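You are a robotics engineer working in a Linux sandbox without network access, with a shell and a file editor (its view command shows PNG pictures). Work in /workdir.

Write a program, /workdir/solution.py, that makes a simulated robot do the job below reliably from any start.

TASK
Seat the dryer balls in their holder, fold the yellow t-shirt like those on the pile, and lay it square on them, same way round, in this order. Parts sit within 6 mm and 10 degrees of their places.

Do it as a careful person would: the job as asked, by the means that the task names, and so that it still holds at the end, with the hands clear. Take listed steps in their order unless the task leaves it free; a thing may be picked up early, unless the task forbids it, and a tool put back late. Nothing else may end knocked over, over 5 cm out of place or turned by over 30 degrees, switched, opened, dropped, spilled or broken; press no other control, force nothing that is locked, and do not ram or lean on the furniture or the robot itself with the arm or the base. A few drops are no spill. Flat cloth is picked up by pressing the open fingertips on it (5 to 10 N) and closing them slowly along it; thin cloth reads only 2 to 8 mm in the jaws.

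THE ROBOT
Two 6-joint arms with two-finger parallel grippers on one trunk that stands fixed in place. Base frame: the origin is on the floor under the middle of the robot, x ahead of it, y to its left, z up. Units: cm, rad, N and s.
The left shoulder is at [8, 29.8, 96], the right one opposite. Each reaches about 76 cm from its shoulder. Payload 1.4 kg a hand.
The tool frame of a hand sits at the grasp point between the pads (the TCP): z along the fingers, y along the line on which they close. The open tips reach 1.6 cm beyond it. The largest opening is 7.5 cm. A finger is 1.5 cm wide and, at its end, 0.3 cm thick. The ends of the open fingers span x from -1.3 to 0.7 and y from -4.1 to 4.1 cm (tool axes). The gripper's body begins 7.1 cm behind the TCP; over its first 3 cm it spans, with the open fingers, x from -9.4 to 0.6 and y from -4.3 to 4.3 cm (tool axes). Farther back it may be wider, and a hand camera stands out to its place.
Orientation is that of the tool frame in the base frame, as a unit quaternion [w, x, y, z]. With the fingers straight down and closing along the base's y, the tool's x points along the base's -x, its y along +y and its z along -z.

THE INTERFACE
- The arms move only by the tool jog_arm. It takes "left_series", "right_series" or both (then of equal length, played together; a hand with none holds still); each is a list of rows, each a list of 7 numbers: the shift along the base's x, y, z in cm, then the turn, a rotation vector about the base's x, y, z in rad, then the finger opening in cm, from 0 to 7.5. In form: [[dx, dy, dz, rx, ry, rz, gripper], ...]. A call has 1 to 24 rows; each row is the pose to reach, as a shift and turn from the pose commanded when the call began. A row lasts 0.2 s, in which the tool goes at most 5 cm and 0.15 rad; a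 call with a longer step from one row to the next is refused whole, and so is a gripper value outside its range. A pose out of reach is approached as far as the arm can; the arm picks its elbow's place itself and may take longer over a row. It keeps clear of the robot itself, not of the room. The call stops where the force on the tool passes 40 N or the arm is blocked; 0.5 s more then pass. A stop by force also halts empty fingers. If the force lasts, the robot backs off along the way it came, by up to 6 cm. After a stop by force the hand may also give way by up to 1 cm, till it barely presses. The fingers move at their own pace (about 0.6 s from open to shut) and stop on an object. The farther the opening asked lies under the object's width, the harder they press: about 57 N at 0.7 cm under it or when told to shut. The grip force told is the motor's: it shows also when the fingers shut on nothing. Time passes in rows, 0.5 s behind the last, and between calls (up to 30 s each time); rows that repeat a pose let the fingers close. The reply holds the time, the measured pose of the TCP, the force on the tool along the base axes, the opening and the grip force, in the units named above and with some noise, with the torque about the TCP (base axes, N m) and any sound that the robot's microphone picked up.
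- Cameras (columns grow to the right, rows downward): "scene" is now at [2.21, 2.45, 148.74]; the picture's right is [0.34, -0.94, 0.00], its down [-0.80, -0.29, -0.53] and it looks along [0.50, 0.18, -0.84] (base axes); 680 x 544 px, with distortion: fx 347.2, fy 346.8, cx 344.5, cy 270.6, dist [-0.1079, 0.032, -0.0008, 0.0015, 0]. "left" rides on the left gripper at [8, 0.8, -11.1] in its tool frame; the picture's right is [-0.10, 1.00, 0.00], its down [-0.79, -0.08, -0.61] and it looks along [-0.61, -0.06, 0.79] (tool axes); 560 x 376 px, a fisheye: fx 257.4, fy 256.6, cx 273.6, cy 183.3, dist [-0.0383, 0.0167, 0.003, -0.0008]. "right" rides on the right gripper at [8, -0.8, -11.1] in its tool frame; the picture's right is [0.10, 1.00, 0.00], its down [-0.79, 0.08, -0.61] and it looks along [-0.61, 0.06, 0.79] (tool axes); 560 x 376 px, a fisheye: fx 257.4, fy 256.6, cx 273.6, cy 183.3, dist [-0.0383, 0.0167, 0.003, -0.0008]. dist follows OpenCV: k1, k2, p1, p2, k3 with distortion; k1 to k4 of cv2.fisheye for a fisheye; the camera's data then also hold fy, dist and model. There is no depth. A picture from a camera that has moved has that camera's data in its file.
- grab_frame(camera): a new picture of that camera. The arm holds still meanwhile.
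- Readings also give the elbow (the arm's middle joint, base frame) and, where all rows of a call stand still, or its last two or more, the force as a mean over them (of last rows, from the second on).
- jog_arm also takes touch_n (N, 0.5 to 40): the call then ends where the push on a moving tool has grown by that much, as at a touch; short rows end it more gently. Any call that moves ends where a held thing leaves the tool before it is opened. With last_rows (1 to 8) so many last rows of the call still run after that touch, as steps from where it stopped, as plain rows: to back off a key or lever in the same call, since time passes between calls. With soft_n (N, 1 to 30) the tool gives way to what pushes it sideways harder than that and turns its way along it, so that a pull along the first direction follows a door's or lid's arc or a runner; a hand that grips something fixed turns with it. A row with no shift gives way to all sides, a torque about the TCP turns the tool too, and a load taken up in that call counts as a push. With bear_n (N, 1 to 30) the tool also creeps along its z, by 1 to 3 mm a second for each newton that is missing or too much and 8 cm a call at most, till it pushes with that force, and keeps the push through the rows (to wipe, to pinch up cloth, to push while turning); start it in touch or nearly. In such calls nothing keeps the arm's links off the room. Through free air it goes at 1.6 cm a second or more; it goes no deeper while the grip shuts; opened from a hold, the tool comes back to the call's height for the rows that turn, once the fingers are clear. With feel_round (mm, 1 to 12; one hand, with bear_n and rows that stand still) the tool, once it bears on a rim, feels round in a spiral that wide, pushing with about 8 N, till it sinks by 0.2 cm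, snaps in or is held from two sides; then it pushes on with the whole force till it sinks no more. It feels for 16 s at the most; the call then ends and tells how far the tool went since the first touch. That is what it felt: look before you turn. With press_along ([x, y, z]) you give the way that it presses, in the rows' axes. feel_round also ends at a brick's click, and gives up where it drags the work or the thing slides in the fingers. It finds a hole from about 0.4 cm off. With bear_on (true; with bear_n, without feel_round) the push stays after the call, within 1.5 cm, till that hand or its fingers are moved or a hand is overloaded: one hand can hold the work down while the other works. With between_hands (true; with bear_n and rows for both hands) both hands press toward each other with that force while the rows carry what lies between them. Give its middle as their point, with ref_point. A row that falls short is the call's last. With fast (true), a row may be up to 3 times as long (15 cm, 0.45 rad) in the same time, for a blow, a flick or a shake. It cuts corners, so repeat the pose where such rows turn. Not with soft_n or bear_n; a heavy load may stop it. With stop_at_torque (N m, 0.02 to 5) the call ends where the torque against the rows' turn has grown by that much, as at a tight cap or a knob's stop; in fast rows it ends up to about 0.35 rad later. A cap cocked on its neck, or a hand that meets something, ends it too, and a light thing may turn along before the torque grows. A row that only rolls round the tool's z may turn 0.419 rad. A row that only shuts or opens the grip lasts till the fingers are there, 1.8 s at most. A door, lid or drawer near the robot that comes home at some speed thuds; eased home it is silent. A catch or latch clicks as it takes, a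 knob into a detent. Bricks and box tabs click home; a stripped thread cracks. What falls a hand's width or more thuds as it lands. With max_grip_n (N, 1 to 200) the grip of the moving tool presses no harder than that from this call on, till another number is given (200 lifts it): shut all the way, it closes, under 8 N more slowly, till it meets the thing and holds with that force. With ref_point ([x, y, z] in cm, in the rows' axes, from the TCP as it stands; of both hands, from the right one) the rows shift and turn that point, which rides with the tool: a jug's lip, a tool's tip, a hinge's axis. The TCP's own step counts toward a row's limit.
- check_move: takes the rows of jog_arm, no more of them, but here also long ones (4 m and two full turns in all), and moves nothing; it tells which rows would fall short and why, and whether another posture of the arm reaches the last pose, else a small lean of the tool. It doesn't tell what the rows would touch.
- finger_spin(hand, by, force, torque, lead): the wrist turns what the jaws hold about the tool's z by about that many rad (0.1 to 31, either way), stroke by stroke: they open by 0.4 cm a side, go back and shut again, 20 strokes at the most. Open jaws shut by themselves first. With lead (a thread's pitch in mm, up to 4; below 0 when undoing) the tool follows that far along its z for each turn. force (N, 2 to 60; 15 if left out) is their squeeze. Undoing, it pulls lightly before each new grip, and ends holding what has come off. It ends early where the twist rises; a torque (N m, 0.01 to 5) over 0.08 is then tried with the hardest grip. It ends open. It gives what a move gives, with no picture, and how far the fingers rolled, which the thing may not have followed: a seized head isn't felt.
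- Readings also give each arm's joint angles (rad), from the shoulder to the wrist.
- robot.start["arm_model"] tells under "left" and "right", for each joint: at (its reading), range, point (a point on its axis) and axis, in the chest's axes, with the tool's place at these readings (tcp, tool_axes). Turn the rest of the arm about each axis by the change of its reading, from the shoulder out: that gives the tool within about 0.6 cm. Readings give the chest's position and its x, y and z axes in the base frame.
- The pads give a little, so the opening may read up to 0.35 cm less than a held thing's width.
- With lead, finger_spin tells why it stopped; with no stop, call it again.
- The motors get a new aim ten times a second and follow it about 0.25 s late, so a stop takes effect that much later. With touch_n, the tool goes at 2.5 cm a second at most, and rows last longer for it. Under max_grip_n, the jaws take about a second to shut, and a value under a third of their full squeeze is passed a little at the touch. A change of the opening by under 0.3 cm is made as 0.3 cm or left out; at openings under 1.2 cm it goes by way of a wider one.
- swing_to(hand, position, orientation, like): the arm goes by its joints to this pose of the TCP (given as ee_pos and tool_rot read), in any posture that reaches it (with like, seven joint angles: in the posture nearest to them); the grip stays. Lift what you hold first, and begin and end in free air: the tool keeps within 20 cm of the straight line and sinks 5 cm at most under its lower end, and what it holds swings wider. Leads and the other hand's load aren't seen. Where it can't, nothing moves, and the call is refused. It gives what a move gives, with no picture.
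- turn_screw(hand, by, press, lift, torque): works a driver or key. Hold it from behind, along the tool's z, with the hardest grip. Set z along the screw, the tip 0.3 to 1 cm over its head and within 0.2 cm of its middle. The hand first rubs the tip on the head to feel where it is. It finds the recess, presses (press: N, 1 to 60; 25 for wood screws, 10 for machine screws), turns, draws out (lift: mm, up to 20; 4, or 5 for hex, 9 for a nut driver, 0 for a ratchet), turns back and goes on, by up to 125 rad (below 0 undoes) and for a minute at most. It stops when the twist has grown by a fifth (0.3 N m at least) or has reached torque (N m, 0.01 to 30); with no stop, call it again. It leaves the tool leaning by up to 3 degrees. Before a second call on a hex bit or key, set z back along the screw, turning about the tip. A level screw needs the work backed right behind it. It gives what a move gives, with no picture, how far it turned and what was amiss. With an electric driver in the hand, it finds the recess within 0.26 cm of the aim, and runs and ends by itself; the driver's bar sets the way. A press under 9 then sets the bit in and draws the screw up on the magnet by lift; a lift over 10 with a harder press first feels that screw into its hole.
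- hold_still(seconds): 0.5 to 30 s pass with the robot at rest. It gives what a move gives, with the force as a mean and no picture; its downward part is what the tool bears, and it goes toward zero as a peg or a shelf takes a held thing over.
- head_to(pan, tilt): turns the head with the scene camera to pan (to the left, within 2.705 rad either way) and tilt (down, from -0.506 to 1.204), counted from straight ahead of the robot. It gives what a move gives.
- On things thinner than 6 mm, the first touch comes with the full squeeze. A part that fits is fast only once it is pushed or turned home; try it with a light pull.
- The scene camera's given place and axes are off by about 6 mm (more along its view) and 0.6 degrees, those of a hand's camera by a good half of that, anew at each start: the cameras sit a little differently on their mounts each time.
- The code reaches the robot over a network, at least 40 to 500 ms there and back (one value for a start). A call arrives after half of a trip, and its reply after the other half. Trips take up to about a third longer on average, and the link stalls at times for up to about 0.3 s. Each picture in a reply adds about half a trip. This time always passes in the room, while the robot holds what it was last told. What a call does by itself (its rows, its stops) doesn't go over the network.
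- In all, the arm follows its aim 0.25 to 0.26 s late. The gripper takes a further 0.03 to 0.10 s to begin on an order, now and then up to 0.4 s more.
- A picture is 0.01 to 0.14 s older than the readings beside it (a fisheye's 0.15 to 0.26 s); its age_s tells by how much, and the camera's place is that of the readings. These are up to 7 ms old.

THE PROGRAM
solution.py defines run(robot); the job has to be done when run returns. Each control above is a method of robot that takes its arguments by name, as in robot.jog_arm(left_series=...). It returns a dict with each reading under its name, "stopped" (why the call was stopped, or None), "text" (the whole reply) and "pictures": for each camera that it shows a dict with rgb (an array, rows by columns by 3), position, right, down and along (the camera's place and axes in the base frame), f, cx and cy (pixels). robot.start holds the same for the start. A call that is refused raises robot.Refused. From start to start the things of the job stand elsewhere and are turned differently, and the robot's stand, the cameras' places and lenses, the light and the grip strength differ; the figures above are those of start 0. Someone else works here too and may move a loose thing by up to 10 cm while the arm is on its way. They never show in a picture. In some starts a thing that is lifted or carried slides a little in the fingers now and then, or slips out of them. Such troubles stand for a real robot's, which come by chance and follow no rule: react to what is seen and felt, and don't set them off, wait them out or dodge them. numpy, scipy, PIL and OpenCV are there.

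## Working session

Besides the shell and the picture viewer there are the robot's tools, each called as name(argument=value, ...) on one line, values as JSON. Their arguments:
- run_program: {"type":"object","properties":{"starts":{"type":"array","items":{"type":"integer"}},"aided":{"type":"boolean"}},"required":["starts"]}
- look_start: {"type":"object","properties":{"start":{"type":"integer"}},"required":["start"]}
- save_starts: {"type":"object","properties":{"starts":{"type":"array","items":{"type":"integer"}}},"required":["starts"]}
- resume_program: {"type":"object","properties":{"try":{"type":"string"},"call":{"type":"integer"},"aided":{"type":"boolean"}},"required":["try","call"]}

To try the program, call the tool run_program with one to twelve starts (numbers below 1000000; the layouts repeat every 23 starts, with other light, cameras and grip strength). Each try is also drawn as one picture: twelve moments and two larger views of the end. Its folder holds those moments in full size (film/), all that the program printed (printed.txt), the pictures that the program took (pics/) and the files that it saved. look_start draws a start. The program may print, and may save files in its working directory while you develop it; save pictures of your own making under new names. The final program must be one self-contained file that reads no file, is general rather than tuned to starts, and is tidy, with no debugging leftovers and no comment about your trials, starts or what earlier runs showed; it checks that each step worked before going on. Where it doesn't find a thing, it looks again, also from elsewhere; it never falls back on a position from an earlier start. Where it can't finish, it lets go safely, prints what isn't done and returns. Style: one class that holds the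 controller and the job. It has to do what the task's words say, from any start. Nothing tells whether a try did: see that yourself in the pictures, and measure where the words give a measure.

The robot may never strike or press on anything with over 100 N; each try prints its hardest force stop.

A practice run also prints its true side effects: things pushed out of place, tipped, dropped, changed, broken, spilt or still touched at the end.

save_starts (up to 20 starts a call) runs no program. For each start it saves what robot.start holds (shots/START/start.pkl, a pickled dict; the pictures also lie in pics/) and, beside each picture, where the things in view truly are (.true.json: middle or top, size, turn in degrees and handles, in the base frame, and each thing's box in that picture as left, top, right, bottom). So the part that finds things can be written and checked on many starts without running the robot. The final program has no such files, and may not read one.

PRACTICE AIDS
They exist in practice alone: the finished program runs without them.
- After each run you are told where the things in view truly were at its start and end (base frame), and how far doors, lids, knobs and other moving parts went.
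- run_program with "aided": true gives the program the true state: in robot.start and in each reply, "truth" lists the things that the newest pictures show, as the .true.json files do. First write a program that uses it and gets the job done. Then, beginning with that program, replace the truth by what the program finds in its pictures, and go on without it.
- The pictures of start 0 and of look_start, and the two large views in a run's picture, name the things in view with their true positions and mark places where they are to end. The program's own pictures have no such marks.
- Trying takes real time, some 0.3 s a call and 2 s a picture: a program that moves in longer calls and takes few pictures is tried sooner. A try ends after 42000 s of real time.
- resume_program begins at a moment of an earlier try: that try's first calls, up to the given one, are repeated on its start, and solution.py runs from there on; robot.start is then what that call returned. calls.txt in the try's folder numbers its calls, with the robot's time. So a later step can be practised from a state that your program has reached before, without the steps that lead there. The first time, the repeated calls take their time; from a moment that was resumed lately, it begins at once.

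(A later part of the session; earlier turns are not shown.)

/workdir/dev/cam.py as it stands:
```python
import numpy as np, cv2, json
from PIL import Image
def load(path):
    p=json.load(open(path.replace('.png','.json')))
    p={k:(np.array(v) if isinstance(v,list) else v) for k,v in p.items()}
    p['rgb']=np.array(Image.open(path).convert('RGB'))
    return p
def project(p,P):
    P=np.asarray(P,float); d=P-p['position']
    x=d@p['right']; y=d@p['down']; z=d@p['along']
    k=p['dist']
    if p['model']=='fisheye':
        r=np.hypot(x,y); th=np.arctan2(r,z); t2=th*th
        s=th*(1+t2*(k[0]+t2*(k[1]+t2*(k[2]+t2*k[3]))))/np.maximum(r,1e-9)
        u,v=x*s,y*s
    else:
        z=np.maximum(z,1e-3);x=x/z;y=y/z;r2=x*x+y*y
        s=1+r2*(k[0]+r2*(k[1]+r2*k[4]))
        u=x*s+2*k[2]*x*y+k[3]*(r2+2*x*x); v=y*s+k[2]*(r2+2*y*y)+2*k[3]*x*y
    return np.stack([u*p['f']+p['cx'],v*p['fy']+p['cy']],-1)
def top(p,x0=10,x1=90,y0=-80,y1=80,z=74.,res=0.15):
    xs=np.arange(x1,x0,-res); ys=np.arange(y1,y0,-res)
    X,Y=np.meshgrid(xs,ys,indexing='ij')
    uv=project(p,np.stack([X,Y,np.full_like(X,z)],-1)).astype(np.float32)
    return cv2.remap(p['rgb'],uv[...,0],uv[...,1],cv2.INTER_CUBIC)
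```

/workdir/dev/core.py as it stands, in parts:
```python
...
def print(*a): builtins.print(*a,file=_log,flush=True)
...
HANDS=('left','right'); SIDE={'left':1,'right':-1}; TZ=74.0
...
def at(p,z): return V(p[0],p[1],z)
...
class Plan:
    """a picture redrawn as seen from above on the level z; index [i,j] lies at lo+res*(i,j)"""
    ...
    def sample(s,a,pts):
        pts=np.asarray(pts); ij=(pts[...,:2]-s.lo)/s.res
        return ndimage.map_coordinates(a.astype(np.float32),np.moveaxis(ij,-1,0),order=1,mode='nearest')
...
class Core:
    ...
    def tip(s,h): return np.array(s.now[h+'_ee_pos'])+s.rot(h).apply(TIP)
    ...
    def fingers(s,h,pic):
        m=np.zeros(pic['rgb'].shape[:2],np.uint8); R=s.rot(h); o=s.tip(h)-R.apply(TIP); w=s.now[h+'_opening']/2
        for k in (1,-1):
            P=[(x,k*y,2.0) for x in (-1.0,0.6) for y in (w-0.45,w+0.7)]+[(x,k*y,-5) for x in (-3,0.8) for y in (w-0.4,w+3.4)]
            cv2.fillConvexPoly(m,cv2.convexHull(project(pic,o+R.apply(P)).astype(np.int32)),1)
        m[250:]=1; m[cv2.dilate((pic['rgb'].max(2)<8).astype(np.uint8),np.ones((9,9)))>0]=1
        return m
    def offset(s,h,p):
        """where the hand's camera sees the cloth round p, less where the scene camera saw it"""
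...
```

```bash
cd /workdir; ls; ls dev runs; wc -l dev/*.py; cat dev/core.py
```

```text
dev
pics
runs
shots
solution.py
start0
dev:
__pycache__
base.py
cam.py
core.py
e1.py
e2.py
e3.py
e4.py
e5.py
e6.py
e7.py
e8.py
e9.py
layouts.py
mock.py
sheet.py
tops.py

runs:
002_start1
004_start7
005_start7
006_start0
006_start1
006_start10
006_start11
006_start12
006_start2
006_start3
006_start4
006_start5
006_start6
006_start8
006_start9
007_start103
007_start11
007_start126
007_start34
007_start57
007_start80
008_start103
008_start11
008_start126
008_start34
008_start57
008_start80
009_start30
009_start36
009_start37
009_start38
009_start39
009_start40
009_start41
009_start42
009_start43
009_start44
009_start45
010_start57
011_start57
012_start11
013_start103
013_start11
013_start126
013_start34
013_start57
013_start80
  184 dev/base.py
   25 dev/cam.py
  259 dev/core.py
   21 dev/e1.py
   10 dev/e2.py
   54 dev/e3.py
   69 dev/e4.py
    7 dev/e5.py
    4 dev/e6.py
   22 dev/e7.py
   62 dev/e8.py
   83 dev/e9.py
   23 dev/layouts.py
   43 dev/mock.py
   13 dev/sheet.py
   15 dev/tops.py
  894 total
import time, os, builtins, itertools
import numpy as np, cv2
from scipy.spatial.transform import Rotation as Rot
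from scipy import ndimage
np.set_printoptions(precision=1,suppress=True,linewidth=160)
START=int(os.getcwd().split('start')[-1].split('_')[0]) if 'start' in os.getcwd() else -1
_log=open('log.txt','a') if START>=0 else None
def print(*a): builtins.print(*a,file=_log,flush=True)
DOWN=Rot.from_matrix(np.diag([-1.,1,-1]))
HANDS=('left','right'); SIDE={'left':1,'right':-1}; TZ=74.0
def V(*a): return np.array(a,float)
def unit(a): a=np.asarray(a,float); return a/max(np.linalg.norm(a),1e-9)
def at(p,z): return V(p[0],p[1],z)
def perp(u): return V(-u[1],u[0])
def ang(u): return np.degrees(np.arctan2(u[1],u[0]))
def dirn(a): return V(np.cos(np.radians(a)),np.sin(np.radians(a)))
UP=V(0,0,1); TIP=V(-0.3,0,1.6)
LIM=np.array([[-2.58,3.01],[-1.53,2.05],[0.035,3.05],[-1.535,1.535],[0.035,3.10],[-2.059,2.059]])
def ik(h,tip,R):
    """margin to the limits (negative: out of reach), elbow, wrist"""
    M=R.as_matrix(); s=SIDE[h]; S=V(6,30*s,96)
    w=tip-M@(TIP+V(4.4,0,16.63))-S
    a=np.arctan2(w[1],w[0]); rad=V(np.cos(a),np.sin(a),0); n=V(-np.sin(a),np.cos(a),0)
    z=M[:,2]; phi=np.arctan2(-z[2],z@rad)
    if phi<-2.0: phi+=2*np.pi
    r=w@rad-2-7.4*np.cos(phi); hh=w[2]+7.4*np.sin(phi)
    d=np.hypot(r,hh); A,B=26.4,25.224
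    if d>A+B-0.05: return -1,None
    el=np.arccos(np.clip((d*d-A*A-B*B)/(2*A*B),-1,1))
    q2=np.arctan2(r,hh)-np.arctan2(B*np.sin(el),A+B*np.cos(el))
    q3=el+0.2402
    q4=phi-(q2+q3-np.pi/2)
    l=rad*np.cos(phi)-UP*np.sin(phi); ax=np.cross(n,-l)
    q5=np.pi/2+s*np.arcsin(np.clip(z@n,-1,1))
    x=-M[:,0]; q6=np.arctan2(np.cross(ax,x)@z,ax@x)*-s
    q=V(-s*a,q2,q3,q4,q5,q6)
    m=min(np.min(q-LIM[:,0]),np.min(LIM[:,1]-q),(A+B-d)/10)
    elbow=S+rad*(2+A*np.sin(q2))+UP*A*np.cos(q2); wrist=S+rad*(2+r)+UP*hh
    pts=[elbow+(wrist-elbow)*k for k in (0.25,.5,.75,1)]+[S+w]+[tip+M@V(*k) for k in ((-4,0,-12),(5,0,-13),(-4,0,-17))]
    return m,np.array(pts)
def orient(yaw=0.,tilt=0.,az=None):
    az=np.radians(yaw if az is None else az)
    return Rot.from_rotvec(V(np.sin(az),-np.cos(az),0)*np.radians(tilt))*Rot.from_euler('z',yaw,degrees=True)*DOWN
def azimuth(h,p): return np.degrees(np.arctan2(p[1]-30*SIDE[h],p[0]-6))
def keep(h,p,R,margin=0.07):
    az=np.radians(azimuth(h,p))
    for t in np.arange(0,110,3.):
        Q=Rot.from_rotvec(V(np.sin(az),-np.cos(az),0)*np.radians(t))*R
        if ik(h,p,Q)[0]>margin: return Q
def project(p,P):
    d=np.asarray(P,float)-p['position']
    x=d@p['right']; y=d@p['down']; z=d@p['along']; k=p['dist']
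    if p['model']=='fisheye':
        r=np.hypot(x,y); th=np.arctan2(r,z); t2=th*th
        s=th*(1+t2*(k[0]+t2*(k[1]+t2*(k[2]+t2*k[3]))))/np.maximum(r,1e-9)
        u,v=x*s,y*s
    else:
        z=np.maximum(z,1e-3);x=x/z;y=y/z;r2=x*x+y*y
        s=1+r2*(k[0]+r2*(k[1]+r2*k[4]))
        u=x*s+2*k[2]*x*y+k[3]*(r2+2*x*x); v=y*s+k[2]*(r2+2*y*y)+2*k[3]*x*y
    return np.stack([u*p['f']+p['cx'],v*p['fy']+p['cy']],-1)
class Plan:
    """a picture redrawn as seen from above on the level z; index [i,j] lies at lo+res*(i,j)"""
    def __init__(s,pic,lo,hi,z,res):
        s.lo=V(*lo); s.res=res
        s.xy=np.stack(np.meshgrid(np.arange(lo[0],hi[0],res),np.arange(lo[1],hi[1],res),indexing='ij'),-1)
        uv=project(pic,np.dstack([s.xy,np.full(s.xy.shape[:2],z)])).astype(np.float32)
        s.rgb=cv2.remap(pic['rgb'],uv[...,0],uv[...,1],cv2.INTER_LINEAR)
        s.uv=uv; f=np.log(cv2.GaussianBlur(pic['rgb'].astype(np.float32),(0,0),0.6)+6)
        c=np.dstack([f[...,0]-f[...,1],f[...,1]-f[...,2],f[...,1]])
        grey=(abs(c[...,0]-0.05)<0.2)&(abs(c[...,1]-0.1)<0.25); grey&=c[...,2]>np.percentile(c[...,2][grey],60)
        s.a,s.b,s.v=np.moveaxis(cv2.remap(c-np.median(c[grey],0),uv[...,0],uv[...,1],cv2.INTER_LINEAR),-1,0)
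        m=(s.b>0.40)&(s.a<0.65*s.b)&(s.a>-0.1)
        s.yellow=cv2.morphologyEx(m.astype(np.uint8),cv2.MORPH_OPEN,np.ones((3,3)))
        cs,_=cv2.findContours(s.yellow,cv2.RETR_EXTERNAL,cv2.CHAIN_APPROX_NONE)
        s.cs=cs
        if cs:
            c=max(cs,key=cv2.contourArea); s.mask=cv2.drawContours(s.yellow*0,[c],-1,1,-1)>0
            s.C=s.lo+c[:,0,::-1]*res; s.P=s.xy[s.mask]; s.area=s.mask.sum()*res*res
            s.sdf=(ndimage.distance_transform_edt(~s.mask)-ndimage.distance_transform_edt(s.mask))*res
    def sample(s,a,pts):
        pts=np.asarray(pts); ij=(pts[...,:2]-s.lo)/s.res
        return ndimage.map_coordinates(a.astype(np.float32),np.moveaxis(ij,-1,0),order=1,mode='nearest')
class Stop(Exception): pass
class Core:
    def __init__(s,robot):
        s.r=robot; s.now=robot.start; s.t0=time.time()
        s.grip={h:(robot.start[h+'_opening'] if robot.start[h+'_opening']>1.5 else 0.) for h in HANDS}
        s.grip={h:min(g,7.5) for h,g in s.grip.items()}
        s.aim={h:(s.tip(h),s.rot(h)) for h in HANDS}; s.bias={h:V(0,0,0) for h in HANDS}; s.view=None; s.shift={h:V(0,0) for h in HANDS}
    def rot(s,h): q=s.now[h+'_tool_rot']; return Rot.from_quat([q[1],q[2],q[3],q[0]])
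    def tip(s,h): return np.array(s.now[h+'_ee_pos'])+s.rot(h).apply(TIP)
    def series(s,h,poses,origin=None):
        p0,R0=origin or s.aim[h]
        return [[*map(float,p-R.apply(TIP)-p0+R0.apply(TIP)),*map(float,(R*R0.inv()).as_rotvec()),float(g)] for p,R,g in poses]
    def move(s,paths,speed=4.7,turn=0.14,free=True,**kw):
        """paths: hand -> way points (tip,R,opening[,speed]); None keeps the value"""
        cur={h:(*s.aim[h],s.grip[h]) for h in paths}; rows={h:[] for h in paths}
        for k in range(max(len(w) for w in paths.values())):
            nxt={}; n=1
            for h,w in paths.items():
                p,R,g,*v=w[min(k,len(w)-1)]
                nxt[h]=(cur[h][0] if p is None else p-s.bias[h],cur[h][1] if R is None else R,cur[h][2] if g is None else g)
                a=(nxt[h][1]*cur[h][1].inv()).magnitude()
                n=max(n,int(np.ceil(max(np.linalg.norm(nxt[h][0]-cur[h][0])/(v[0] if v else speed),a/turn)-1e-6)))
            for h in paths:
                w=(nxt[h][1]*cur[h][1].inv()).as_rotvec()
                rows[h]+=[(cur[h][0]+(nxt[h][0]-cur[h][0])*i/n,Rot.from_rotvec(w*i/n)*cur[h][1],nxt[h][2]) for i in range(1,n+1)]
            cur=nxt
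        if not kw.get('fast'): kw.pop('fast',0)
        for a in range(0,len(rows[h]),24):
            r=s.r.jog_arm(**{h+'_series':s.series(h,rows[h][a:a+24]) for h in paths},**kw); s.now=r
            for h in paths: *s.aim[h],s.grip[h]=rows[h][a:a+24][-1]
            short=[k+': '+str(r[k]) for k in r if 'reach' in k or 'short' in k]
            if r['stopped'] or short:
                print('stopped:',r['stopped'],short)
                for h in paths: s.aim[h]=(s.tip(h)-s.bias[h],s.rot(h))
                return False
        for h in paths:
            if free:
                s.bias[h]=s.tip(h)-s.aim[h][0]
                if (s.rot(h)*s.aim[h][1].inv()).magnitude()>0.1: print('rot off',h); s.aim[h]=(s.aim[h][0],s.rot(h))
        return True
    def clear(s,paths):
        r=s.r.check_move(**{h+'_series':s.series(h,[(p,R,4) for p,R in w]) for h,w in paths.items()})
        if 'short' in r['text']: print('   check:',r['text'][:110].replace('\n',' '))
        return 'short' not in r['text']
    def options(s,h,pts,yaw,span=40,spin=None,lean=0):
        """ways to hold the hand along pts (pts[1] is the pinch): cost, orientations, arm points"""
        out=[]
        for dy in np.arange(-span,span+1,15.):
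            for t in (0,10,20,28,36,43):
                R=orient(yaw+dy,t)
                if ik(h,pts[1],R)[0]<0.09: continue
                Rs=[keep(h,p,R if spin is None else Rot.from_euler('z',spin[k],degrees=True)*R) for k,p in enumerate(pts)]
                if any(Q is None for Q in Rs): continue
                out.append((abs(dy)+abs(t-lean)*0.7,Rs,np.array([ik(h,p,Q)[1] for p,Q in zip(pts,Rs)]),(round(yaw+dy),t)))
        return sorted(out,key=lambda o:o[0])
    def choose(s,tips,yaws,**kw):
        opts={h:s.options(h,tips[h],yaws[h],**kw) for h in tips}; ranked=[]
        for combo in itertools.product(*opts.values()):
            c=sum(o[0] for o in combo); gap=99
            if len(combo)==2:
                gap=np.linalg.norm(combo[0][2][:,:,None]-combo[1][2][:,None],axis=-1).min(); c+=max(0,17-gap)*15
            ranked.append((c,gap,combo))
        ranked.sort(key=lambda r:r[0]); worst=0
        for c,gap,combo in ranked:
            if gap<worst+0.7: continue
            if s.clear({h:list(zip(tips[h],o[1])) for h,o in zip(tips,combo)}):
                print('  style',[o[3] for o in combo],'gap',round(gap,1)); return {h:o[1] for h,o in zip(tips,combo)}
            print('   failed',[o[3] for o in combo],round(gap,1))
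            if len(combo)==2: worst=gap
        raise Stop('no way to hold the hands')
    def grab(s,cam):
        r=s.r.grab_frame(camera=cam)
        if cam=='scene': s.things=r.get('truth',[]); s.truth={t['name']:t for t in s.things}
        return r['pictures'][cam]
    def look(s,tag=''):
        s.pic=s.grab('scene'); s.view=Plan(s.pic,(10,-85),(90,50),74.4,0.2)
        y=s.truth.get('yellow t-shirt')
        if y: print('LOOK',tag,s.now['t'],round(time.time()-s.t0),'area',round(s.view.area),{k:v for k,v in y.items() if k not in('name','box','corners')})
        return s.view
    def park(s,*hands):
        paths={}
        for h in hands or HANDS:
            p=V(24,42*SIDE[h],100); a=at(s.tip(h),max(s.tip(h)[2],86))
            paths[h]=[(a,keep(h,a,s.aim[h][1]),None),(p,keep(h,p,orient(azimuth(h,p),6)),None)]
        s.move(paths)
    def fingers(s,h,pic):
        m=np.zeros(pic['rgb'].shape[:2],np.uint8); R=s.rot(h); o=s.tip(h)-R.apply(TIP); w=s.now[h+'_opening']/2
        for k in (1,-1):
            P=[(x,k*y,2.0) for x in (-1.0,0.6) for y in (w-0.45,w+0.7)]+[(x,k*y,-5) for x in (-3,0.8) for y in (w-0.4,w+3.4)]
            cv2.fillConvexPoly(m,cv2.convexHull(project(pic,o+R.apply(P)).astype(np.int32)),1)
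        m[250:]=1; m[cv2.dilate((pic['rgb'].max(2)<8).astype(np.uint8),np.ones((9,9)))>0]=1
        return m
    def offset(s,h,p):
        """where the hand's camera sees the cloth round p, less where the scene camera saw it"""
        pic=s.grab(h); w=Plan(pic,p[:2]-8,p[:2]+8,74.4,0.1); s.dbg=w
        if not w.cs: return V(0,0)
        E=w.lo+np.concatenate(w.cs)[:,0,::-1]*w.res
        w.hidden=cv2.remap(s.fingers(h,pic),w.uv[...,0],w.uv[...,1],cv2.INTER_NEAREST,borderValue=1)
        E=E[(w.sample(w.hidden,E)<0.5)&(np.linalg.norm(E-p[:2],axis=1)<6.5)]
        if len(E)<25: print('  offset',h,'none'); return V(0,0)
        g=np.arange(-2.5,2.51,0.1); D=np.stack(np.meshgrid(g,g,indexing='ij'),-1).reshape(-1,2)
        cost=np.minimum(abs(s.view.sample(s.view.sdf,E[None,::2]-s.shift[h]-D[:,None])+0.1),0.8).mean(1)+0.03*(D**2).sum(1)
        d=D[cost.argmin()]; print('  offset',h,s.shift[h]+d,'n',len(E),'cost',round(cost.min(),2))
        if cost.min()>0.45: return V(0,0)
        s.shift[h]=s.shift[h]+d*0.7
        return d
    def pinch(s,pts,R,over,w=3.5,press=0.6,refine=True,z=TZ):
        s.move({h:[(over[h][0],over[h][1],w),(at(pts[h],z+3.0),R[h],w,3.5)] for h in pts})
        off={h:(s.offset(h,pts[h]) if refine else V(0,0)) for h in pts}
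        gs=[g for g in (w-0.8,w-1.6,w-2.4) if g>1.2]+[0,0,0]
        s.move({h:[(at(pts[h][:2]+off[h],z+0.8),None,w,1.5),(at(pts[h][:2]+off[h],z-press+0.3),None,w,0.7)]+[(at(pts[h][:2]+off[h],z-press-0.2*(i%2)),None,g) for i,g in enumerate(gs)] for h in pts},free=False)
        for h in pts: print('  closed',h,s.now['t'],s.tip(h),'want',pts[h][:2]+off[h],s.now[h+'_contact_force'],s.now[h+'_opening'])
        return off
    def carry(s,routes,yaws,w=3.5,speed=4.0,snap=None,refine=True,speeds=None,z=TZ,release=3.5,away=None,**kw):
        """routes: hand -> points of the tips; the first is where the cloth is pinched"""
        tips={h:[p+at(s.shift[h],0) for p in [r[0]+UP*8]+list(r)+[r[-1]+UP*7]] for h,r in routes.items()}
        if kw.get('spin') is not None: kw['spin']=[0]+list(kw['spin'])+[kw['spin'][-1]]
        Rs=s.choose(tips,yaws,**kw)
        off=s.pinch({h:t[1] for h,t in tips.items()},{h:R[1] for h,R in Rs.items()},{h:(tips[h][0],Rs[h][0]) for h in tips},w=w,refine=refine,z=z)
        N=len(tips[h:=list(tips)[0]])
        way={h:[(tips[h][k]+at(off[h],0),Rs[h][k],None,speeds[k-2] if speeds else speed if k<N-2 else speed*0.7) for k in range(2,N-1)] for h in tips}
        cuts=[0]+list(snap or [])+[N]
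        for a,b in zip(cuts,cuts[1:]):
            seg={h:way[h][a:b] for h in tips}
            if b==N:
                for h in tips:
                    e=way[h][-1][0]; d=V(0,0,0) if away is None else at(away[h],0)
                    seg[h]+=[(e+UP*0.2*k,None,release if k>1 else None) for k in (1,2,3,4)]+[(e+UP*7+d,Rs[h][-1],None,3.5)]
            s.move(seg,free=b==N,fast=bool(speeds and max(speeds)>5))
            if b<N:
                print('  held',[(s.tip(h),s.now[h+'_opening'],s.now[h+'_contact_force']) for h in tips]); s.grab('scene')
        s.park(*tips)
    def balls(s):
        s.look()
        H=s.truth['ball holder']; a=np.radians(H['yaw']+90); c=V(*H['centre'])
        cups=[c+k*6.4*V(np.cos(a),np.sin(a),0) for k in(-1,0,1)]
        bs=sorted([V(*t['centre']) for t in s.things if t['name']=='dryer ball'],key=lambda b:-b[1])
        first=bs[0].copy()
        def carry(h,a,b,yb):
            Ra=s.options(h,[a,at(a,75.2)],azimuth(h,a),span=0)[0][1][1]; Rb=s.options(h,[b,at(b,75.8)],yb,span=45)[0][1][1]
            a=a+Ra.apply(TIP); b=b+Rb.apply(TIP)
            s.move({h:[(a+UP*10,keep(h,a+UP*10,Ra),7.5),(a+UP*3,Ra,7.5)]})
            ok=s.move({h:[(a+UP*.5,Ra,7.5,1.5),(a+UP*.3,Ra,4.),(a+UP*.5,Ra,4.),(a+UP*.3,Ra,4.),(a+UP*10,keep(h,a+UP*10,Ra),None),(b+UP*10,keep(h,b+UP*10,Rb),None),(b+UP*3,Rb,None)]})
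            if not ok: return s.move({h:[(s.tip(h)+UP*8,None,7.5)]})
            s.move({h:[(b+UP*.4,Rb,None,1.2),(b+UP*.2,None,None),(b+UP*.4,None,6.5),(b+UP*.2,None,6.5),(b+UP*.4,None,6.5),(b+UP*10,keep(h,b+UP*10,Rb),None)]})
        for k,cup in enumerate(cups):
            for tries in range(3):
                s.look(); H=s.truth['ball holder']; c=V(*H['centre']); a=np.radians(H['yaw']+90); cup=c+(k-1)*6.4*V(np.cos(a),np.sin(a),0)
                b=max([V(*t['centre']) for t in s.things if t['name']=='dryer ball' and t['centre'][2]<76.6],key=lambda b:b[1])
                if np.hypot(b[0]-6,b[1]-30)<58: break
                m=V(first[0],0,76.3); carry('right',b,m,azimuth('right',m)); s.park('right')
            y=(H['yaw']+90-azimuth('left',cup)+90)%180-90+azimuth('left',cup)
            carry('left',b,at(cup,77),y); s.park('left')
    def own(s): y=s.truth['yellow t-shirt']; return np.array(y['own_corners'])[:,:2],V(*y['neck'][:2])
    def frame(s,prior=0,width=None,side=0):
        """middle of the hem, axis, width, length; with side, that edge lies width/2 from the axis"""
        P=s.view.P; C=s.view.C; best=None
        for a in np.arange(prior-30,prior+30.1,1):
            u=dirn(a); A=P@u; B=P@perp(u); a0=np.percentile(A,0.5)-0.15; low=A<a0+16
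            b0,b1=np.percentile(B[low],[0.7,99.3])+V(-.15,.15)
            if side: fill=(low&(B*side>max(b0*side,b1*side)-10)).sum()/10
            else: fill=low.sum()/(b1-b0)
            if best is None or fill>best[0]: best=(fill,u,a0,b0,b1,A.max()-0.2)
        fill,u,a0,b0,b1,a1=best
        if side>0: b0=b1-width
        if side<0: b1=b0+width
        print('  frame',u*a0+perp(u)*(b0+b1)/2,round(ang(u)),'W',round(b1-b0,1),'L',round(a1-a0,1),'fill',round(fill*0.04/16,2))
        return u*a0+perp(u)*(b0+b1)/2,u,b1-b0,a1-a0
    def inward(s,p,d):
        """the point d inside the outline nearest to p"""
        Q=s.view.xy[s.view.sdf<-d]; return Q[np.linalg.norm(Q-p,axis=1).argmin()]
    def lay(s,a,b,yc,prof,slack=0.5,yaws=(-60,60),mid=None,**kw):
        half=np.linalg.norm(a-b)/2-slack; routes={}
        for h,p in zip(HANDS,(a,b)):
            routes[h]=[at(p,TZ),at(p,84)]+[V(x,yc+SIDE[h]*(half-(0.3 if k==len(prof)-1 else 0)),z) for k,(x,z) in enumerate(prof)]
        s.carry(routes,dict(zip(HANDS,yaws)),span=60,**kw)
```

```bash
cd /workdir; cat dev/e9.py; cat dev/mock.py
```

```text
def tractrix(end,th,th0,start,ell=17.,alpha=30.):
    """points and headings of a dragged corner that ends at end with heading th, coming with heading th0"""
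    pts=[(end,th)]; sg=np.sign(th-th0); p=end
    while sg*(th-th0)>0.1:
        ds=min(6.,np.radians(abs(th-th0))*ell/np.sin(np.radians(alpha))); dth=sg*np.degrees(ds*np.sin(np.radians(alpha))/ell)
        p=p-ds*dirn(th-dth/2+sg*alpha); th-=dth; pts.append((p,th))
    return pts[::-1]
def run(robot):
    b=Core(robot); b.park(); robot.head_to(pan=0.0,tilt=0.95); b.balls(); b.look('balls')
    var=START//23%6
    YC=-3; XH=29
    oc,n=b.own(); c=V(*b.truth['yellow t-shirt']['centre'][:2]); far=V(*b.truth['yellow t-shirt']['corners'][3][:2])
    nk=n+unit(c-n)*2.0; sl=far+unit(c-far)*2.0
    b.lay(nk,sl,YC-3,[(32,112),(27,106),(41,86),(59,75.5)],slack=np.linalg.norm(nk-sl)/2-9.5,yaws=(-60,30),w=4,refine=False,speed=4.7); b.look('s1')
    oc,n=b.own(); o=[b.inward(p,1.0) for p in sorted(oc[2:],key=lambda p:-p[1])]
    b.lay(*o,YC,[(33,107),(27,102),(39,85),(54,75.3)],slack=np.linalg.norm(o[0]-o[1])/2-19,yaws=(-45,45),speed=4.5); b.look('sleeves')
    o,u,W,L=b.frame(0); C=b.view.C; C=C[(C-o)@u<9]
    pts=[b.inward(C[(C@(-u+sg*perp(u))).argmax()],1.1) for sg in (1,-1)]
    XF=[64,64,60,67,62,64][var]
    if var in(0,3): prof=[(XF-14,114),(XF,114),(XF-10,105),(XH+13,85),(XH+1,75.3)]; sp=[4.7,4.7,4.7,4.7,4.5,3]
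    elif var in(1,5): prof=[(XF-14,100),(XF-14,114),(XF,114),(XF-10,105),(XH+13,85),(XH+1,75.3)]; sp=[4.7,4.7,4.7,4.7,4.7,4.5,3]
    else: prof=[(XF-21,100),(XF-21,114),(XF,114),(XF-10,104),(XH+11,85),(XH+1,75.3)]; sp=[4.7,4.7,4.7,7.1,7.5,4.5,3]
    b.lay(*pts,YC,prof,slack=[0,0,0,-.4,-.4,-.4][var],yaws=(-75,75),speeds=sp); b.look('hem')
    F=8.6
    def arc(a,e,sg,a1=None):
        r=e-F; a1=a if a1 is None else a1
        return [W(a,sg*e)]+[W(a+(a1-a)*t/180,sg*(F+r*np.cos(np.radians(t))),74.6+r*0.8*np.sin(np.radians(t))) for t in (45,90,135)]+[W(a1,sg*(F-r+0.8),75.3)]
    o,u,Wd,L=b.frame(); v=perp(u); yaw=ang(u)
    W=lambda a,bb,z=74: at(o+u*a+v*bb,z)
    for h in HANDS:
        sg=SIDE[h]; C=np.c_[(b.view.C-o)@u,(b.view.C-o)@v*sg]
        up=C[C[:,0]>14]; q=up[up[:,1]>up[:,1].max()-1.0].mean(0); q=b.inward(W(q[0],sg*q[1])[:2],0.8); q=V((q-o)@u,(q-o)@v*sg)
        print('  sleeve',h,q)
        b.carry({h:arc(q[0],q[1],sg,q[0]-1)},{h:yaw},speed=3.2,span=30); b.look('sleeve')
        o,u,Wd,L=b.frame(yaw,Wd if h=='left' else 2*Fl,-sg); v=perp(u); yaw=ang(u)
        C=np.c_[(b.view.C-o)@u,(b.view.C-o)@v*sg]; e=np.median(C[(abs(C[:,0]-2.5)<1)&(C[:,1]>5),1])-0.7
        b.carry({h:arc(2.0,e,sg,1.6)},{h:yaw},speed=3,span=30); b.look('corner')
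        if h=='left':
            o,u,Wd,L=b.frame(yaw,Wd,-1); v=perp(u); yaw=ang(u); C=np.c_[(b.view.C-o)@u,(b.view.C-o)@v]; Fl=np.median(C[(abs(C[:,0]-9)<7)&(C[:,1]>3),1]); print('  Fl',Fl)
    o,u,Wd,L=b.frame(yaw); v=perp(u); yaw=ang(u)
    e=min(Wd/2-1.6,8)
    def over(a0,a1):
        f=(a0+a1)/2; r=f-a0
        return [(a0,74)]+[(f-r*np.cos(t),74.5+abs(r)*.8*np.sin(t)) for t in np.radians([30,60,90,120,150])]+[(a1,76)]
    if var in(3,4):
        prof=[(a-min(k,3)*2,z) for k,(a,z) in enumerate(over(0.8,L-2.8))]
        b.carry({h:[W(a,SIDE[h]*e,z) for a,z in prof] for h in HANDS},{'left':yaw-90,'right':yaw+90},span=45,lean=25,speed=3.5)
    else:
        C=np.c_[(b.view.C-o)@u,(b.view.C-o)@v]; top=np.mean([C[abs(C[:,1]-k*e)<.5,0].max() for k in(1,-1)])-1.3
        b.carry({h:[W(a,SIDE[h]*e,z) for a,z in over(top,L-top-0.3)] for h in HANDS},{'left':yaw-45,'right':yaw+45},span=45,lean=25,speed=3.5)
    b.look('half')
    def packet():
        (cx,cy),(w,hh),a=cv2.minAreaRect(b.view.C.astype(np.float32)); c=V(cx,cy); n=b.own()[1]
        a=max((a+90*k for k in range(4)),key=lambda a:dirn(a)@(n-c)); u=dirn(a)
        Wd=np.ptp(b.view.C@perp(u)); L=np.ptp(b.view.C@u); print('  packet',c,round(ang(u)),round(Wd,1),round(L,1)); return c,u,Wd,L
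    c,u,Wd,L=packet(); v=perp(u); yaw=ang(u)
    PC=V(47.6,-49.7); ph=-25; d=dirn(ph); dv=perp(d)
    if var==3:
        turn=ph-yaw-180; H=L-0.8; p0=c-u*(L/2-0.8); m=c+u*3
        route=[at(p0,74),at(p0+u*4,86),at(m,74+H+3)]+[at(m+(PC+d*8-m)*k,78+H+2) for k in(.25,.5,.75,1)]+[at(PC+d*4,78.3+H-4),at(PC-d*3,78.3+6),at(PC-d*(L/2-0.8),79.5)]
        b.carry({'right':route},{'right':yaw+90},spin=[0,0,0]+[turn*k for k in(.25,.5,.75,1,1,1,1)],span=15,speed=3.5,snap=[2],w=4)
    elif var==4:
        H=Wd-0.8; p0=c+v*(Wd/2-0.8); turn=ph-yaw
        route=[at(p0,74),at(p0-v*4,86),at(c-v*5,74+H+3),at(PC+dv*14,78+H+2),at(PC+dv*9,78.3+H+1),at(PC+dv*4,78.3+H-4),at(PC-dv*3,78.3+5),at(PC-dv*(Wd/2-0.8),79.5)]
        b.carry({'right':route},{'right':yaw},spin=[0,0,0]+[turn]*5,span=15,speed=3.5,snap=[2],w=4)
    else:
        k=[(-1,-1),(1,-1),(0,-1),0,0,(-1,-1)][var]
        rel=lambda: V(k[0]*(L/2-1.5),k[1]*(Wd/2-1.3))
        def plan():
            r=rel(); end=PC+d*r[0]+dv*r[1]; th=ph+ang(r)
            return min((tractrix(end,th,t0,c) for t0 in np.arange(-140,-30,2.)),key=lambda T:abs((c-T[0][0])@perp(dirn(T[0][1]))))
        T=plan(); turn=(T[0][1]-ang(rel())-yaw+180)%360-180; print('  twist',turn,T)
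        h='right'; y0=azimuth(h,c)-turn/2; R=orient(y0); p=at(c+b.shift[h],76.3)
        b.move({h:[(p+UP*6,R,7.5),(p,R,7.5,2.5)]})
        rows=[[0,0,0,0,0,0,7.5]]*5; b.now=robot.jog_arm(right_series=rows,bear_n=[4,6,4,0,0,8][var]); b.aim[h]=(b.tip(h)-b.bias[h]-UP*.3,b.aim[h][1]); print('  pressed',b.tip(h),b.now['right_contact_force'],b.now['t'])
        b.move({h:[(None,orient(y0+turn*q),None) for q in(.33,.67,1)]+[(b.tip(h)+UP*6,None,None)]}); b.park(h); b.look('twist')
        c,u,Wd,L=packet(); v=perp(u); r=rel(); p0=b.inward(c+u*r[0]+v*r[1],1.1); T=plan(); th0=ang(p0-c)
        T=[(p0,th0),(p0+unit(T[0][0]-p0)*7,T[0][1])]+T
        zs=[74]+[80.5 if var!=2 else 83]*(len(T)-2)+[79.5]
        b.carry({h:[at(p,z) for (p,_),z in zip(T,zs)]},{h:th0+90},spin=[(t-th0+180)%360-180 for _,t in T],span=30,speed=2.5,w=4)
    robot.head_to(pan=-0.6,tilt=0.95)
    p=at(PC+d*2,96); b.move({'right':[(p,keep('right',p,orient(ph,25)),7.5)]}); b.grab('right')
    p=V(20,-8,100); b.move({'right':[(p,keep('right',p,orient(40)),7.5)]}); b.look('end')
"""kinematic stand-in to catch errors before a slow run"""
import pickle,json,numpy as np,sys,os,glob
sys.path.insert(0,'/workdir/dev')
from cam import load
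from scipy.spatial.transform import Rotation as Rot
class Refused(Exception): pass
class Mock:
    Refused=Refused
    def __init__(s,st,g,pics):
        s.start=pickle.load(open(f'/workdir/shots/{st%23}/start.pkl','rb')); s.n=dict(s.start); s.g=g; s.pics=pics
        th={}
        for c in ['scene','left','right']:
            for t in json.load(open(f'/workdir/shots/{st%23}/pics/000_{c}.true.json'))['things']: th[(t['name'],tuple(t['centre']))]=t
        s.truth=list(th.values()); s.truth=[dict(t,centre=[40,10,76.3]) if t['name']=='dryer ball' else t for t in s.truth]; s.k=0
    def check_move(s,**kw): return {'text':'every row is in reach'}
    def jog_arm(s,**kw):
        n=dict(s.n)
        for h in('left','right'):
            rows=kw.get(h+'_series')
            if not rows: continue
            assert len(rows)<=24
            p=np.array(n[h+'_ee_pos']);q=n[h+'_tool_rot'];R=Rot.from_quat([*q[1:],q[0]]); pr=np.zeros(7); f=3 if kw.get('fast') else 1
            bad=[]
            for r in np.array(rows):
                assert np.linalg.norm(r[:3]-pr[:3])<=5*f and (Rot.from_rotvec(r[3:6])*Rot.from_rotvec(pr[3:6]).inv()).magnitude()<=.15*f and 0<=r[6]<=7.5,(r,pr)
                pr=r; Q=Rot.from_rotvec(r[3:6])*R; m=s.g['ik'](h,p+r[:3]+Q.apply(s.g['TIP']),Q)
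                if m[0]<0: bad.append((np.round(p+r[:3]),round(m[0],2)))
            if bad: print('UNREACH',h,len(bad),min(bad,key=lambda b:b[1]))
            q=(Rot.from_rotvec(pr[3:6])*R).as_quat(); n[h+'_ee_pos']=list(p+pr[:3]); n[h+'_tool_rot']=[q[3],*q[:3]]; n[h+'_opening']=max(pr[6],.3); N=len(rows)
        n['t']=round(n['t']+N*.2+.7,1); n['stopped']=None; s.n=n; return n
    def head_to(s,**kw): return s.n
    def hold_still(s,**kw): return s.n
    def grab_frame(s,camera):
        P=dict(s.start['pictures']); T=s.truth
        if s.n['t']>50:
            P['scene']=load(s.pics if s.n['t']<150 else 'runs/013_start103/pics/098_scene.png')
            T=[dict(t,own_corners=[[35.3,-30.3,74.8],[23.1,-12.1,74.3],[36.0,12.9,74.9],[53.3,-19.2,74.1]],neck=[56.5,3.2,75.8]) if 'yellow' in t['name'] else t for t in T]
        return {'pictures':P,'truth':T}
if __name__=='__main__':
    for st in map(int,sys.argv[2:]):
        g={}; exec(open('/workdir/solution.py').read(),g); g['START']=st
        if not os.environ.get('V'): g['print']=lambda *a: None
        print('==',st); m=Mock(st,g,sys.argv[1]); g['run'](m); print(m.n['t'])
```

```bash
cd /workdir; cat dev/core.py dev/e9.py > solution.py; python3 dev/mock.py runs/013_start11/pics/049_scene.png 16 39 62 85 108 131 2>&1 | tail -60; cat dev/cam.py dev/tops.py; ls runs/013_start11/pics | head -80 | tr '\n' ' '
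```

```text
== 16
UNREACH right 5 (array([ 54., -13.,  86.]), -1)
UNREACH right 5 (array([ 57., -11.,  78.]), -1)
UNREACH right 5 (array([ 57., -11.,  78.]), -1)
UNREACH right 2 (array([ 57., -11.,  85.]), -1)
189.8
== 39
UNREACH right 5 (array([ 54., -13.,  86.]), -1)
UNREACH right 5 (array([ 57., -10.,  78.]), -1)
UNREACH right 24 (array([ 57., -10.,  78.]), -1)
UNREACH right 1 (array([ 57., -11.,  86.]), -1)
Traceback (most recent call last):
  File "/workdir/dev/mock.py", line 43, in <module>
    print('==',st); m=Mock(st,g,sys.argv[1]); g['run'](m); print(m.n['t'])
                                              ~~~~~~~~^^^
  File "<string>", line 339, in run
  File "<string>", line 201, in carry
  File "<string>", line 153, in choose
Stop: no way to hold the hands
import numpy as np, cv2, json
from PIL import Image
def load(path):
    p=json.load(open(path.replace('.png','.json')))
    p={k:(np.array(v) if isinstance(v,list) else v) for k,v in p.items()}
    p['rgb']=np.array(Image.open(path).convert('RGB'))
    return p
def project(p,P):
    P=np.asarray(P,float); d=P-p['position']
    x=d@p['right']; y=d@p['down']; z=d@p['along']
    k=p['dist']
    if p['model']=='fisheye':
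        r=np.hypot(x,y); th=np.arctan2(r,z); t2=th*th
        s=th*(1+t2*(k[0]+t2*(k[1]+t2*(k[2]+t2*k[3]))))/np.maximum(r,1e-9)
        u,v=x*s,y*s
    else:
        z=np.maximum(z,1e-3);x=x/z;y=y/z;r2=x*x+y*y
        s=1+r2*(k[0]+r2*(k[1]+r2*k[4]))
        u=x*s+2*k[2]*x*y+k[3]*(r2+2*x*x); v=y*s+k[2]*(r2+2*y*y)+2*k[3]*x*y
    return np.stack([u*p['f']+p['cx'],v*p['fy']+p['cy']],-1)
def top(p,x0=10,x1=90,y0=-80,y1=80,z=74.,res=0.15):
    xs=np.arange(x1,x0,-res); ys=np.arange(y1,y0,-res)
    X,Y=np.meshgrid(xs,ys,indexing='ij')
    uv=project(p,np.stack([X,Y,np.full_like(X,z)],-1)).astype(np.float32)
    return cv2.remap(p['rgb'],uv[...,0],uv[...,1],cv2.INTER_CUBIC)
"""tops.py yc run[:from] ... : rectified scene pictures (those with the arms away), a row each"""
import sys,glob,os
sys.path.insert(0,'/workdir/dev')
from cam import *
yc=float(sys.argv[1]); rows=[]; N=0; S=int(os.environ.get('S',220)); X0=float(os.environ.get('X0',22)); D=float(os.environ.get('D',52))
for a in sys.argv[2:]:
    r,n=(a+':0').split(':')[:2]; fs=sorted(glob.glob(f'/workdir/runs/{r}/pics/*_scene.png'))
    fs=[f for f in fs if int(os.path.basename(f)[:3])>=int(n)]
    if not os.environ.get('ALL'): fs=[f for f in fs if (lambda m:m.mean()<0.04)(top(load(f),x0=X0+8,x1=X0+D-4,y0=yc-22,y1=yc+22,res=1).max(2)<60)]
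    row=[]
    for f in fs:
        im=top(load(f),x0=X0,x1=X0+D,y0=yc-D/2,y1=yc+D/2,res=D/S,z=74.5)[:S,:S].copy()
        cv2.putText(im,r.replace('start','')+' '+os.path.basename(f)[:3],(5,12),0,0.4,(255,0,0),1); row.append(im)
    rows.append(row); N=max(N,len(row))
Image.fromarray(np.vstack([np.hstack(r+[np.zeros((S,S,3),np.uint8)]*(N-len(r))) for r in rows])).save('/tmp/a.png')
000_left.json 000_left.png 000_right.json 000_right.png 000_scene.json 000_scene.png 003_scene.json 003_scene.png 020_scene.json 020_scene.png 027_scene.json 027_scene.png 037_scene.json 037_scene.png 040_left.json 040_left.png 041_right.json 041_right.png 045_scene.json 045_scene.png 049_scene.json 049_scene.png 056_left.json 056_left.png 064_left.json 064_left.png 069_scene.json 069_scene.png 073_left.json 073_left.png 074_right.json 074_right.png 079_scene.json 079_scene.png 
```

```bash
cd /workdir; python3 dev/mock.py runs/013_start11/pics/049_scene.png 62 85 108 131 2>&1 | tail -30; cat runs/013_start11/pics/040_left.json; echo; sed -n 36,60p runs/013_start11/calls.txt | cut -c1-200; ls runs/013_start11
```

```text
== 62
UNREACH right 6 (array([ 55., -13.,  85.]), -1)
UNREACH right 5 (array([ 57., -11.,  78.]), -1)
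UNREACH right 17 (array([ 57., -11.,  78.]), -1)
UNREACH right 2 (array([ 57., -10.,  85.]), -1)
189.5
== 85
Traceback (most recent call last):
  File "/workdir/dev/mock.py", line 43, in <module>
    print('==',st); m=Mock(st,g,sys.argv[1]); g['run'](m); print(m.n['t'])
                                              ~~~~~~~~^^^
  File "<string>", line 320, in run
  File "<string>", line 201, in carry
  File "<string>", line 153, in choose
Stop: no way to hold the hands
{"position": [25.58, 4.84, 89.25], "right": [0.9859, 0.167, 0.0045], "down": [0.1292, -0.7796, 0.6129], "along": [0.1059, -0.6037, -0.7901], "f": 257.4, "cx": 273.6, "cy": 183.3, "fy": 256.6, "dist": [-0.0383, 0.0167, 0.003, -0.0008], "model": "fisheye", "age_s": 0.198}
36 90.5 s jog_arm
37 90.6 s grab_frame
38 91.0 s check_move
39 91.2 s check_move
40 91.4 s check_move
41 91.5 s check_move
42 91.7 s check_move
43 95.0 s jog_arm
44 95.1 s grab_frame
45 97.7 s jog_arm
46 100.9 s jog_arm
47 104.2 s jog_arm
48 104.4 s check_move
49 107.3 s jog_arm
50 107.4 s grab_frame
51 110.0 s jog_arm
52 112.8 s jog_arm
53 115.7 s jog_arm
54 115.9 s grab_frame
55 116.3 s check_move
56 116.5 s check_move
57 120.5 s jog_arm
58 120.7 s grab_frame
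59 120.9 s grab_frame
60 123.5 s jog_arm
calls.txt
film
film.png
log.txt
pics
printed.txt
solution.py
```

```bash
cd /workdir; python3 - <<'E'
s=open('dev/mock.py').read()
s=s.replace("""            T=[dict(t,own_corners""","""            H2=s.g['START']//23%6 not in(3,4); nk=[56.5,3.2,75.8]
            if s.n['t']>=150: P['scene']['position']=P['scene']['position']+([-17,7,0] if H2 else [0,7,0]); nk=[31,-3,76] if H2 else [66,-3,76]
            T=[dict(t,own_corners""").replace("neck=[56.5,3.2,75.8])","neck=nk)")
open('dev/mock.py','w').write(s)
E
python3 dev/mock.py runs/013_start11/pics/049_scene.png 16 39 62 85 108 131 2>&1 | tail -30
```

```text
== 16
195.6
== 39
Traceback (most recent call last):
  File "/workdir/dev/mock.py", line 45, in <module>
    print('==',st); m=Mock(st,g,sys.argv[1]); g['run'](m); print(m.n['t'])
                                              ~~~~~~~~^^^
  File "<string>", line 339, in run
  File "<string>", line 201, in carry
  File "<string>", line 153, in choose
Stop: no way to hold the hands
```

```bash
cd /workdir; cat > /tmp/t.py <<'E'
import sys; sys.path.insert(0,'/workdir/dev')
from cam import load
from PIL import Image
exec(open('/workdir/dev/core.py').read()); print=builtins.print
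out=[]
for run,sc,w,h in [('013_start11','037_scene','040_left','left'),('013_start11','037_scene','041_right','right'),('013_start11','049_scene','056_left','left'),('013_start11','069_scene','074_right','right')]:
    pic=load(f'runs/{run}/pics/{w}.png')
    # tool pose from the camera
    sg=SIDE[h]; Mc=np.array([[-0.10*sg,1,0],[-0.79,-0.08*sg,-0.61],[-0.61,-0.06*sg,0.79]]).T
    Mb=np.array([pic['right'],pic['down'],pic['along']]).T
    R=Rot.from_matrix(Mb@np.linalg.inv(Mc)); o=pic['position']-R.apply([8,0.8*sg,-11.1]); q=R.as_quat()
    class Rb:
        start={k+'_'+n:v for k in HANDS for n,v in dict(ee_pos=o,tool_rot=[q[3],*q[:3]],opening=3.5).items()}
        def grab_frame(s,camera): return {'pictures':{camera:pic}}
    c=Core(Rb()); c.view=Plan(load(f'runs/{run}/pics/{sc}.png'),(10,-85),(90,50),74.4,0.2)
    d=c.offset(h,at(c.tip(h),74)); print(c.tip(h),d)
    m=c.fingers(h,pic); im=pic['rgb'].copy(); im[m>0]=im[m>0]//2+np.array([0,0,100],np.uint8)
    w=c.dbg; t=w.rgb.copy()
    if w.cs:
        t[w.hidden>0]//=2; e=abs(c.view.sample(c.view.sdf,w.xy-d))<0.12; t[e]=(255,0,0)
    t=cv2.resize(t[::-1,::-1],(188,188)); out.append(np.hstack([cv2.resize(im,(280,188)),t]))
Image.fromarray(np.vstack([np.hstack(out[:2]),np.hstack(out[2:])])).save('/tmp/a.png')
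E
python3 /tmp/t.py
```

```text
  offset left [-1.8 -1.6] n 96 cost 0.41
[27.1 -3.4 76.6] [-1.8 -1.6]
  offset right [-1.  -0.9] n 141 cost 0.21
[ 35.7 -25.   76.5] [-1.  -0.9]
  offset left [-1.6 -0.7] n 118 cost 0.25
[54.2  8.  76.5] [-1.6 -0.7]
  offset right [-0.3 -0.6] n 106 cost 0.35
[ 59.1 -24.7  76.7] [-0.3 -0.6]
```

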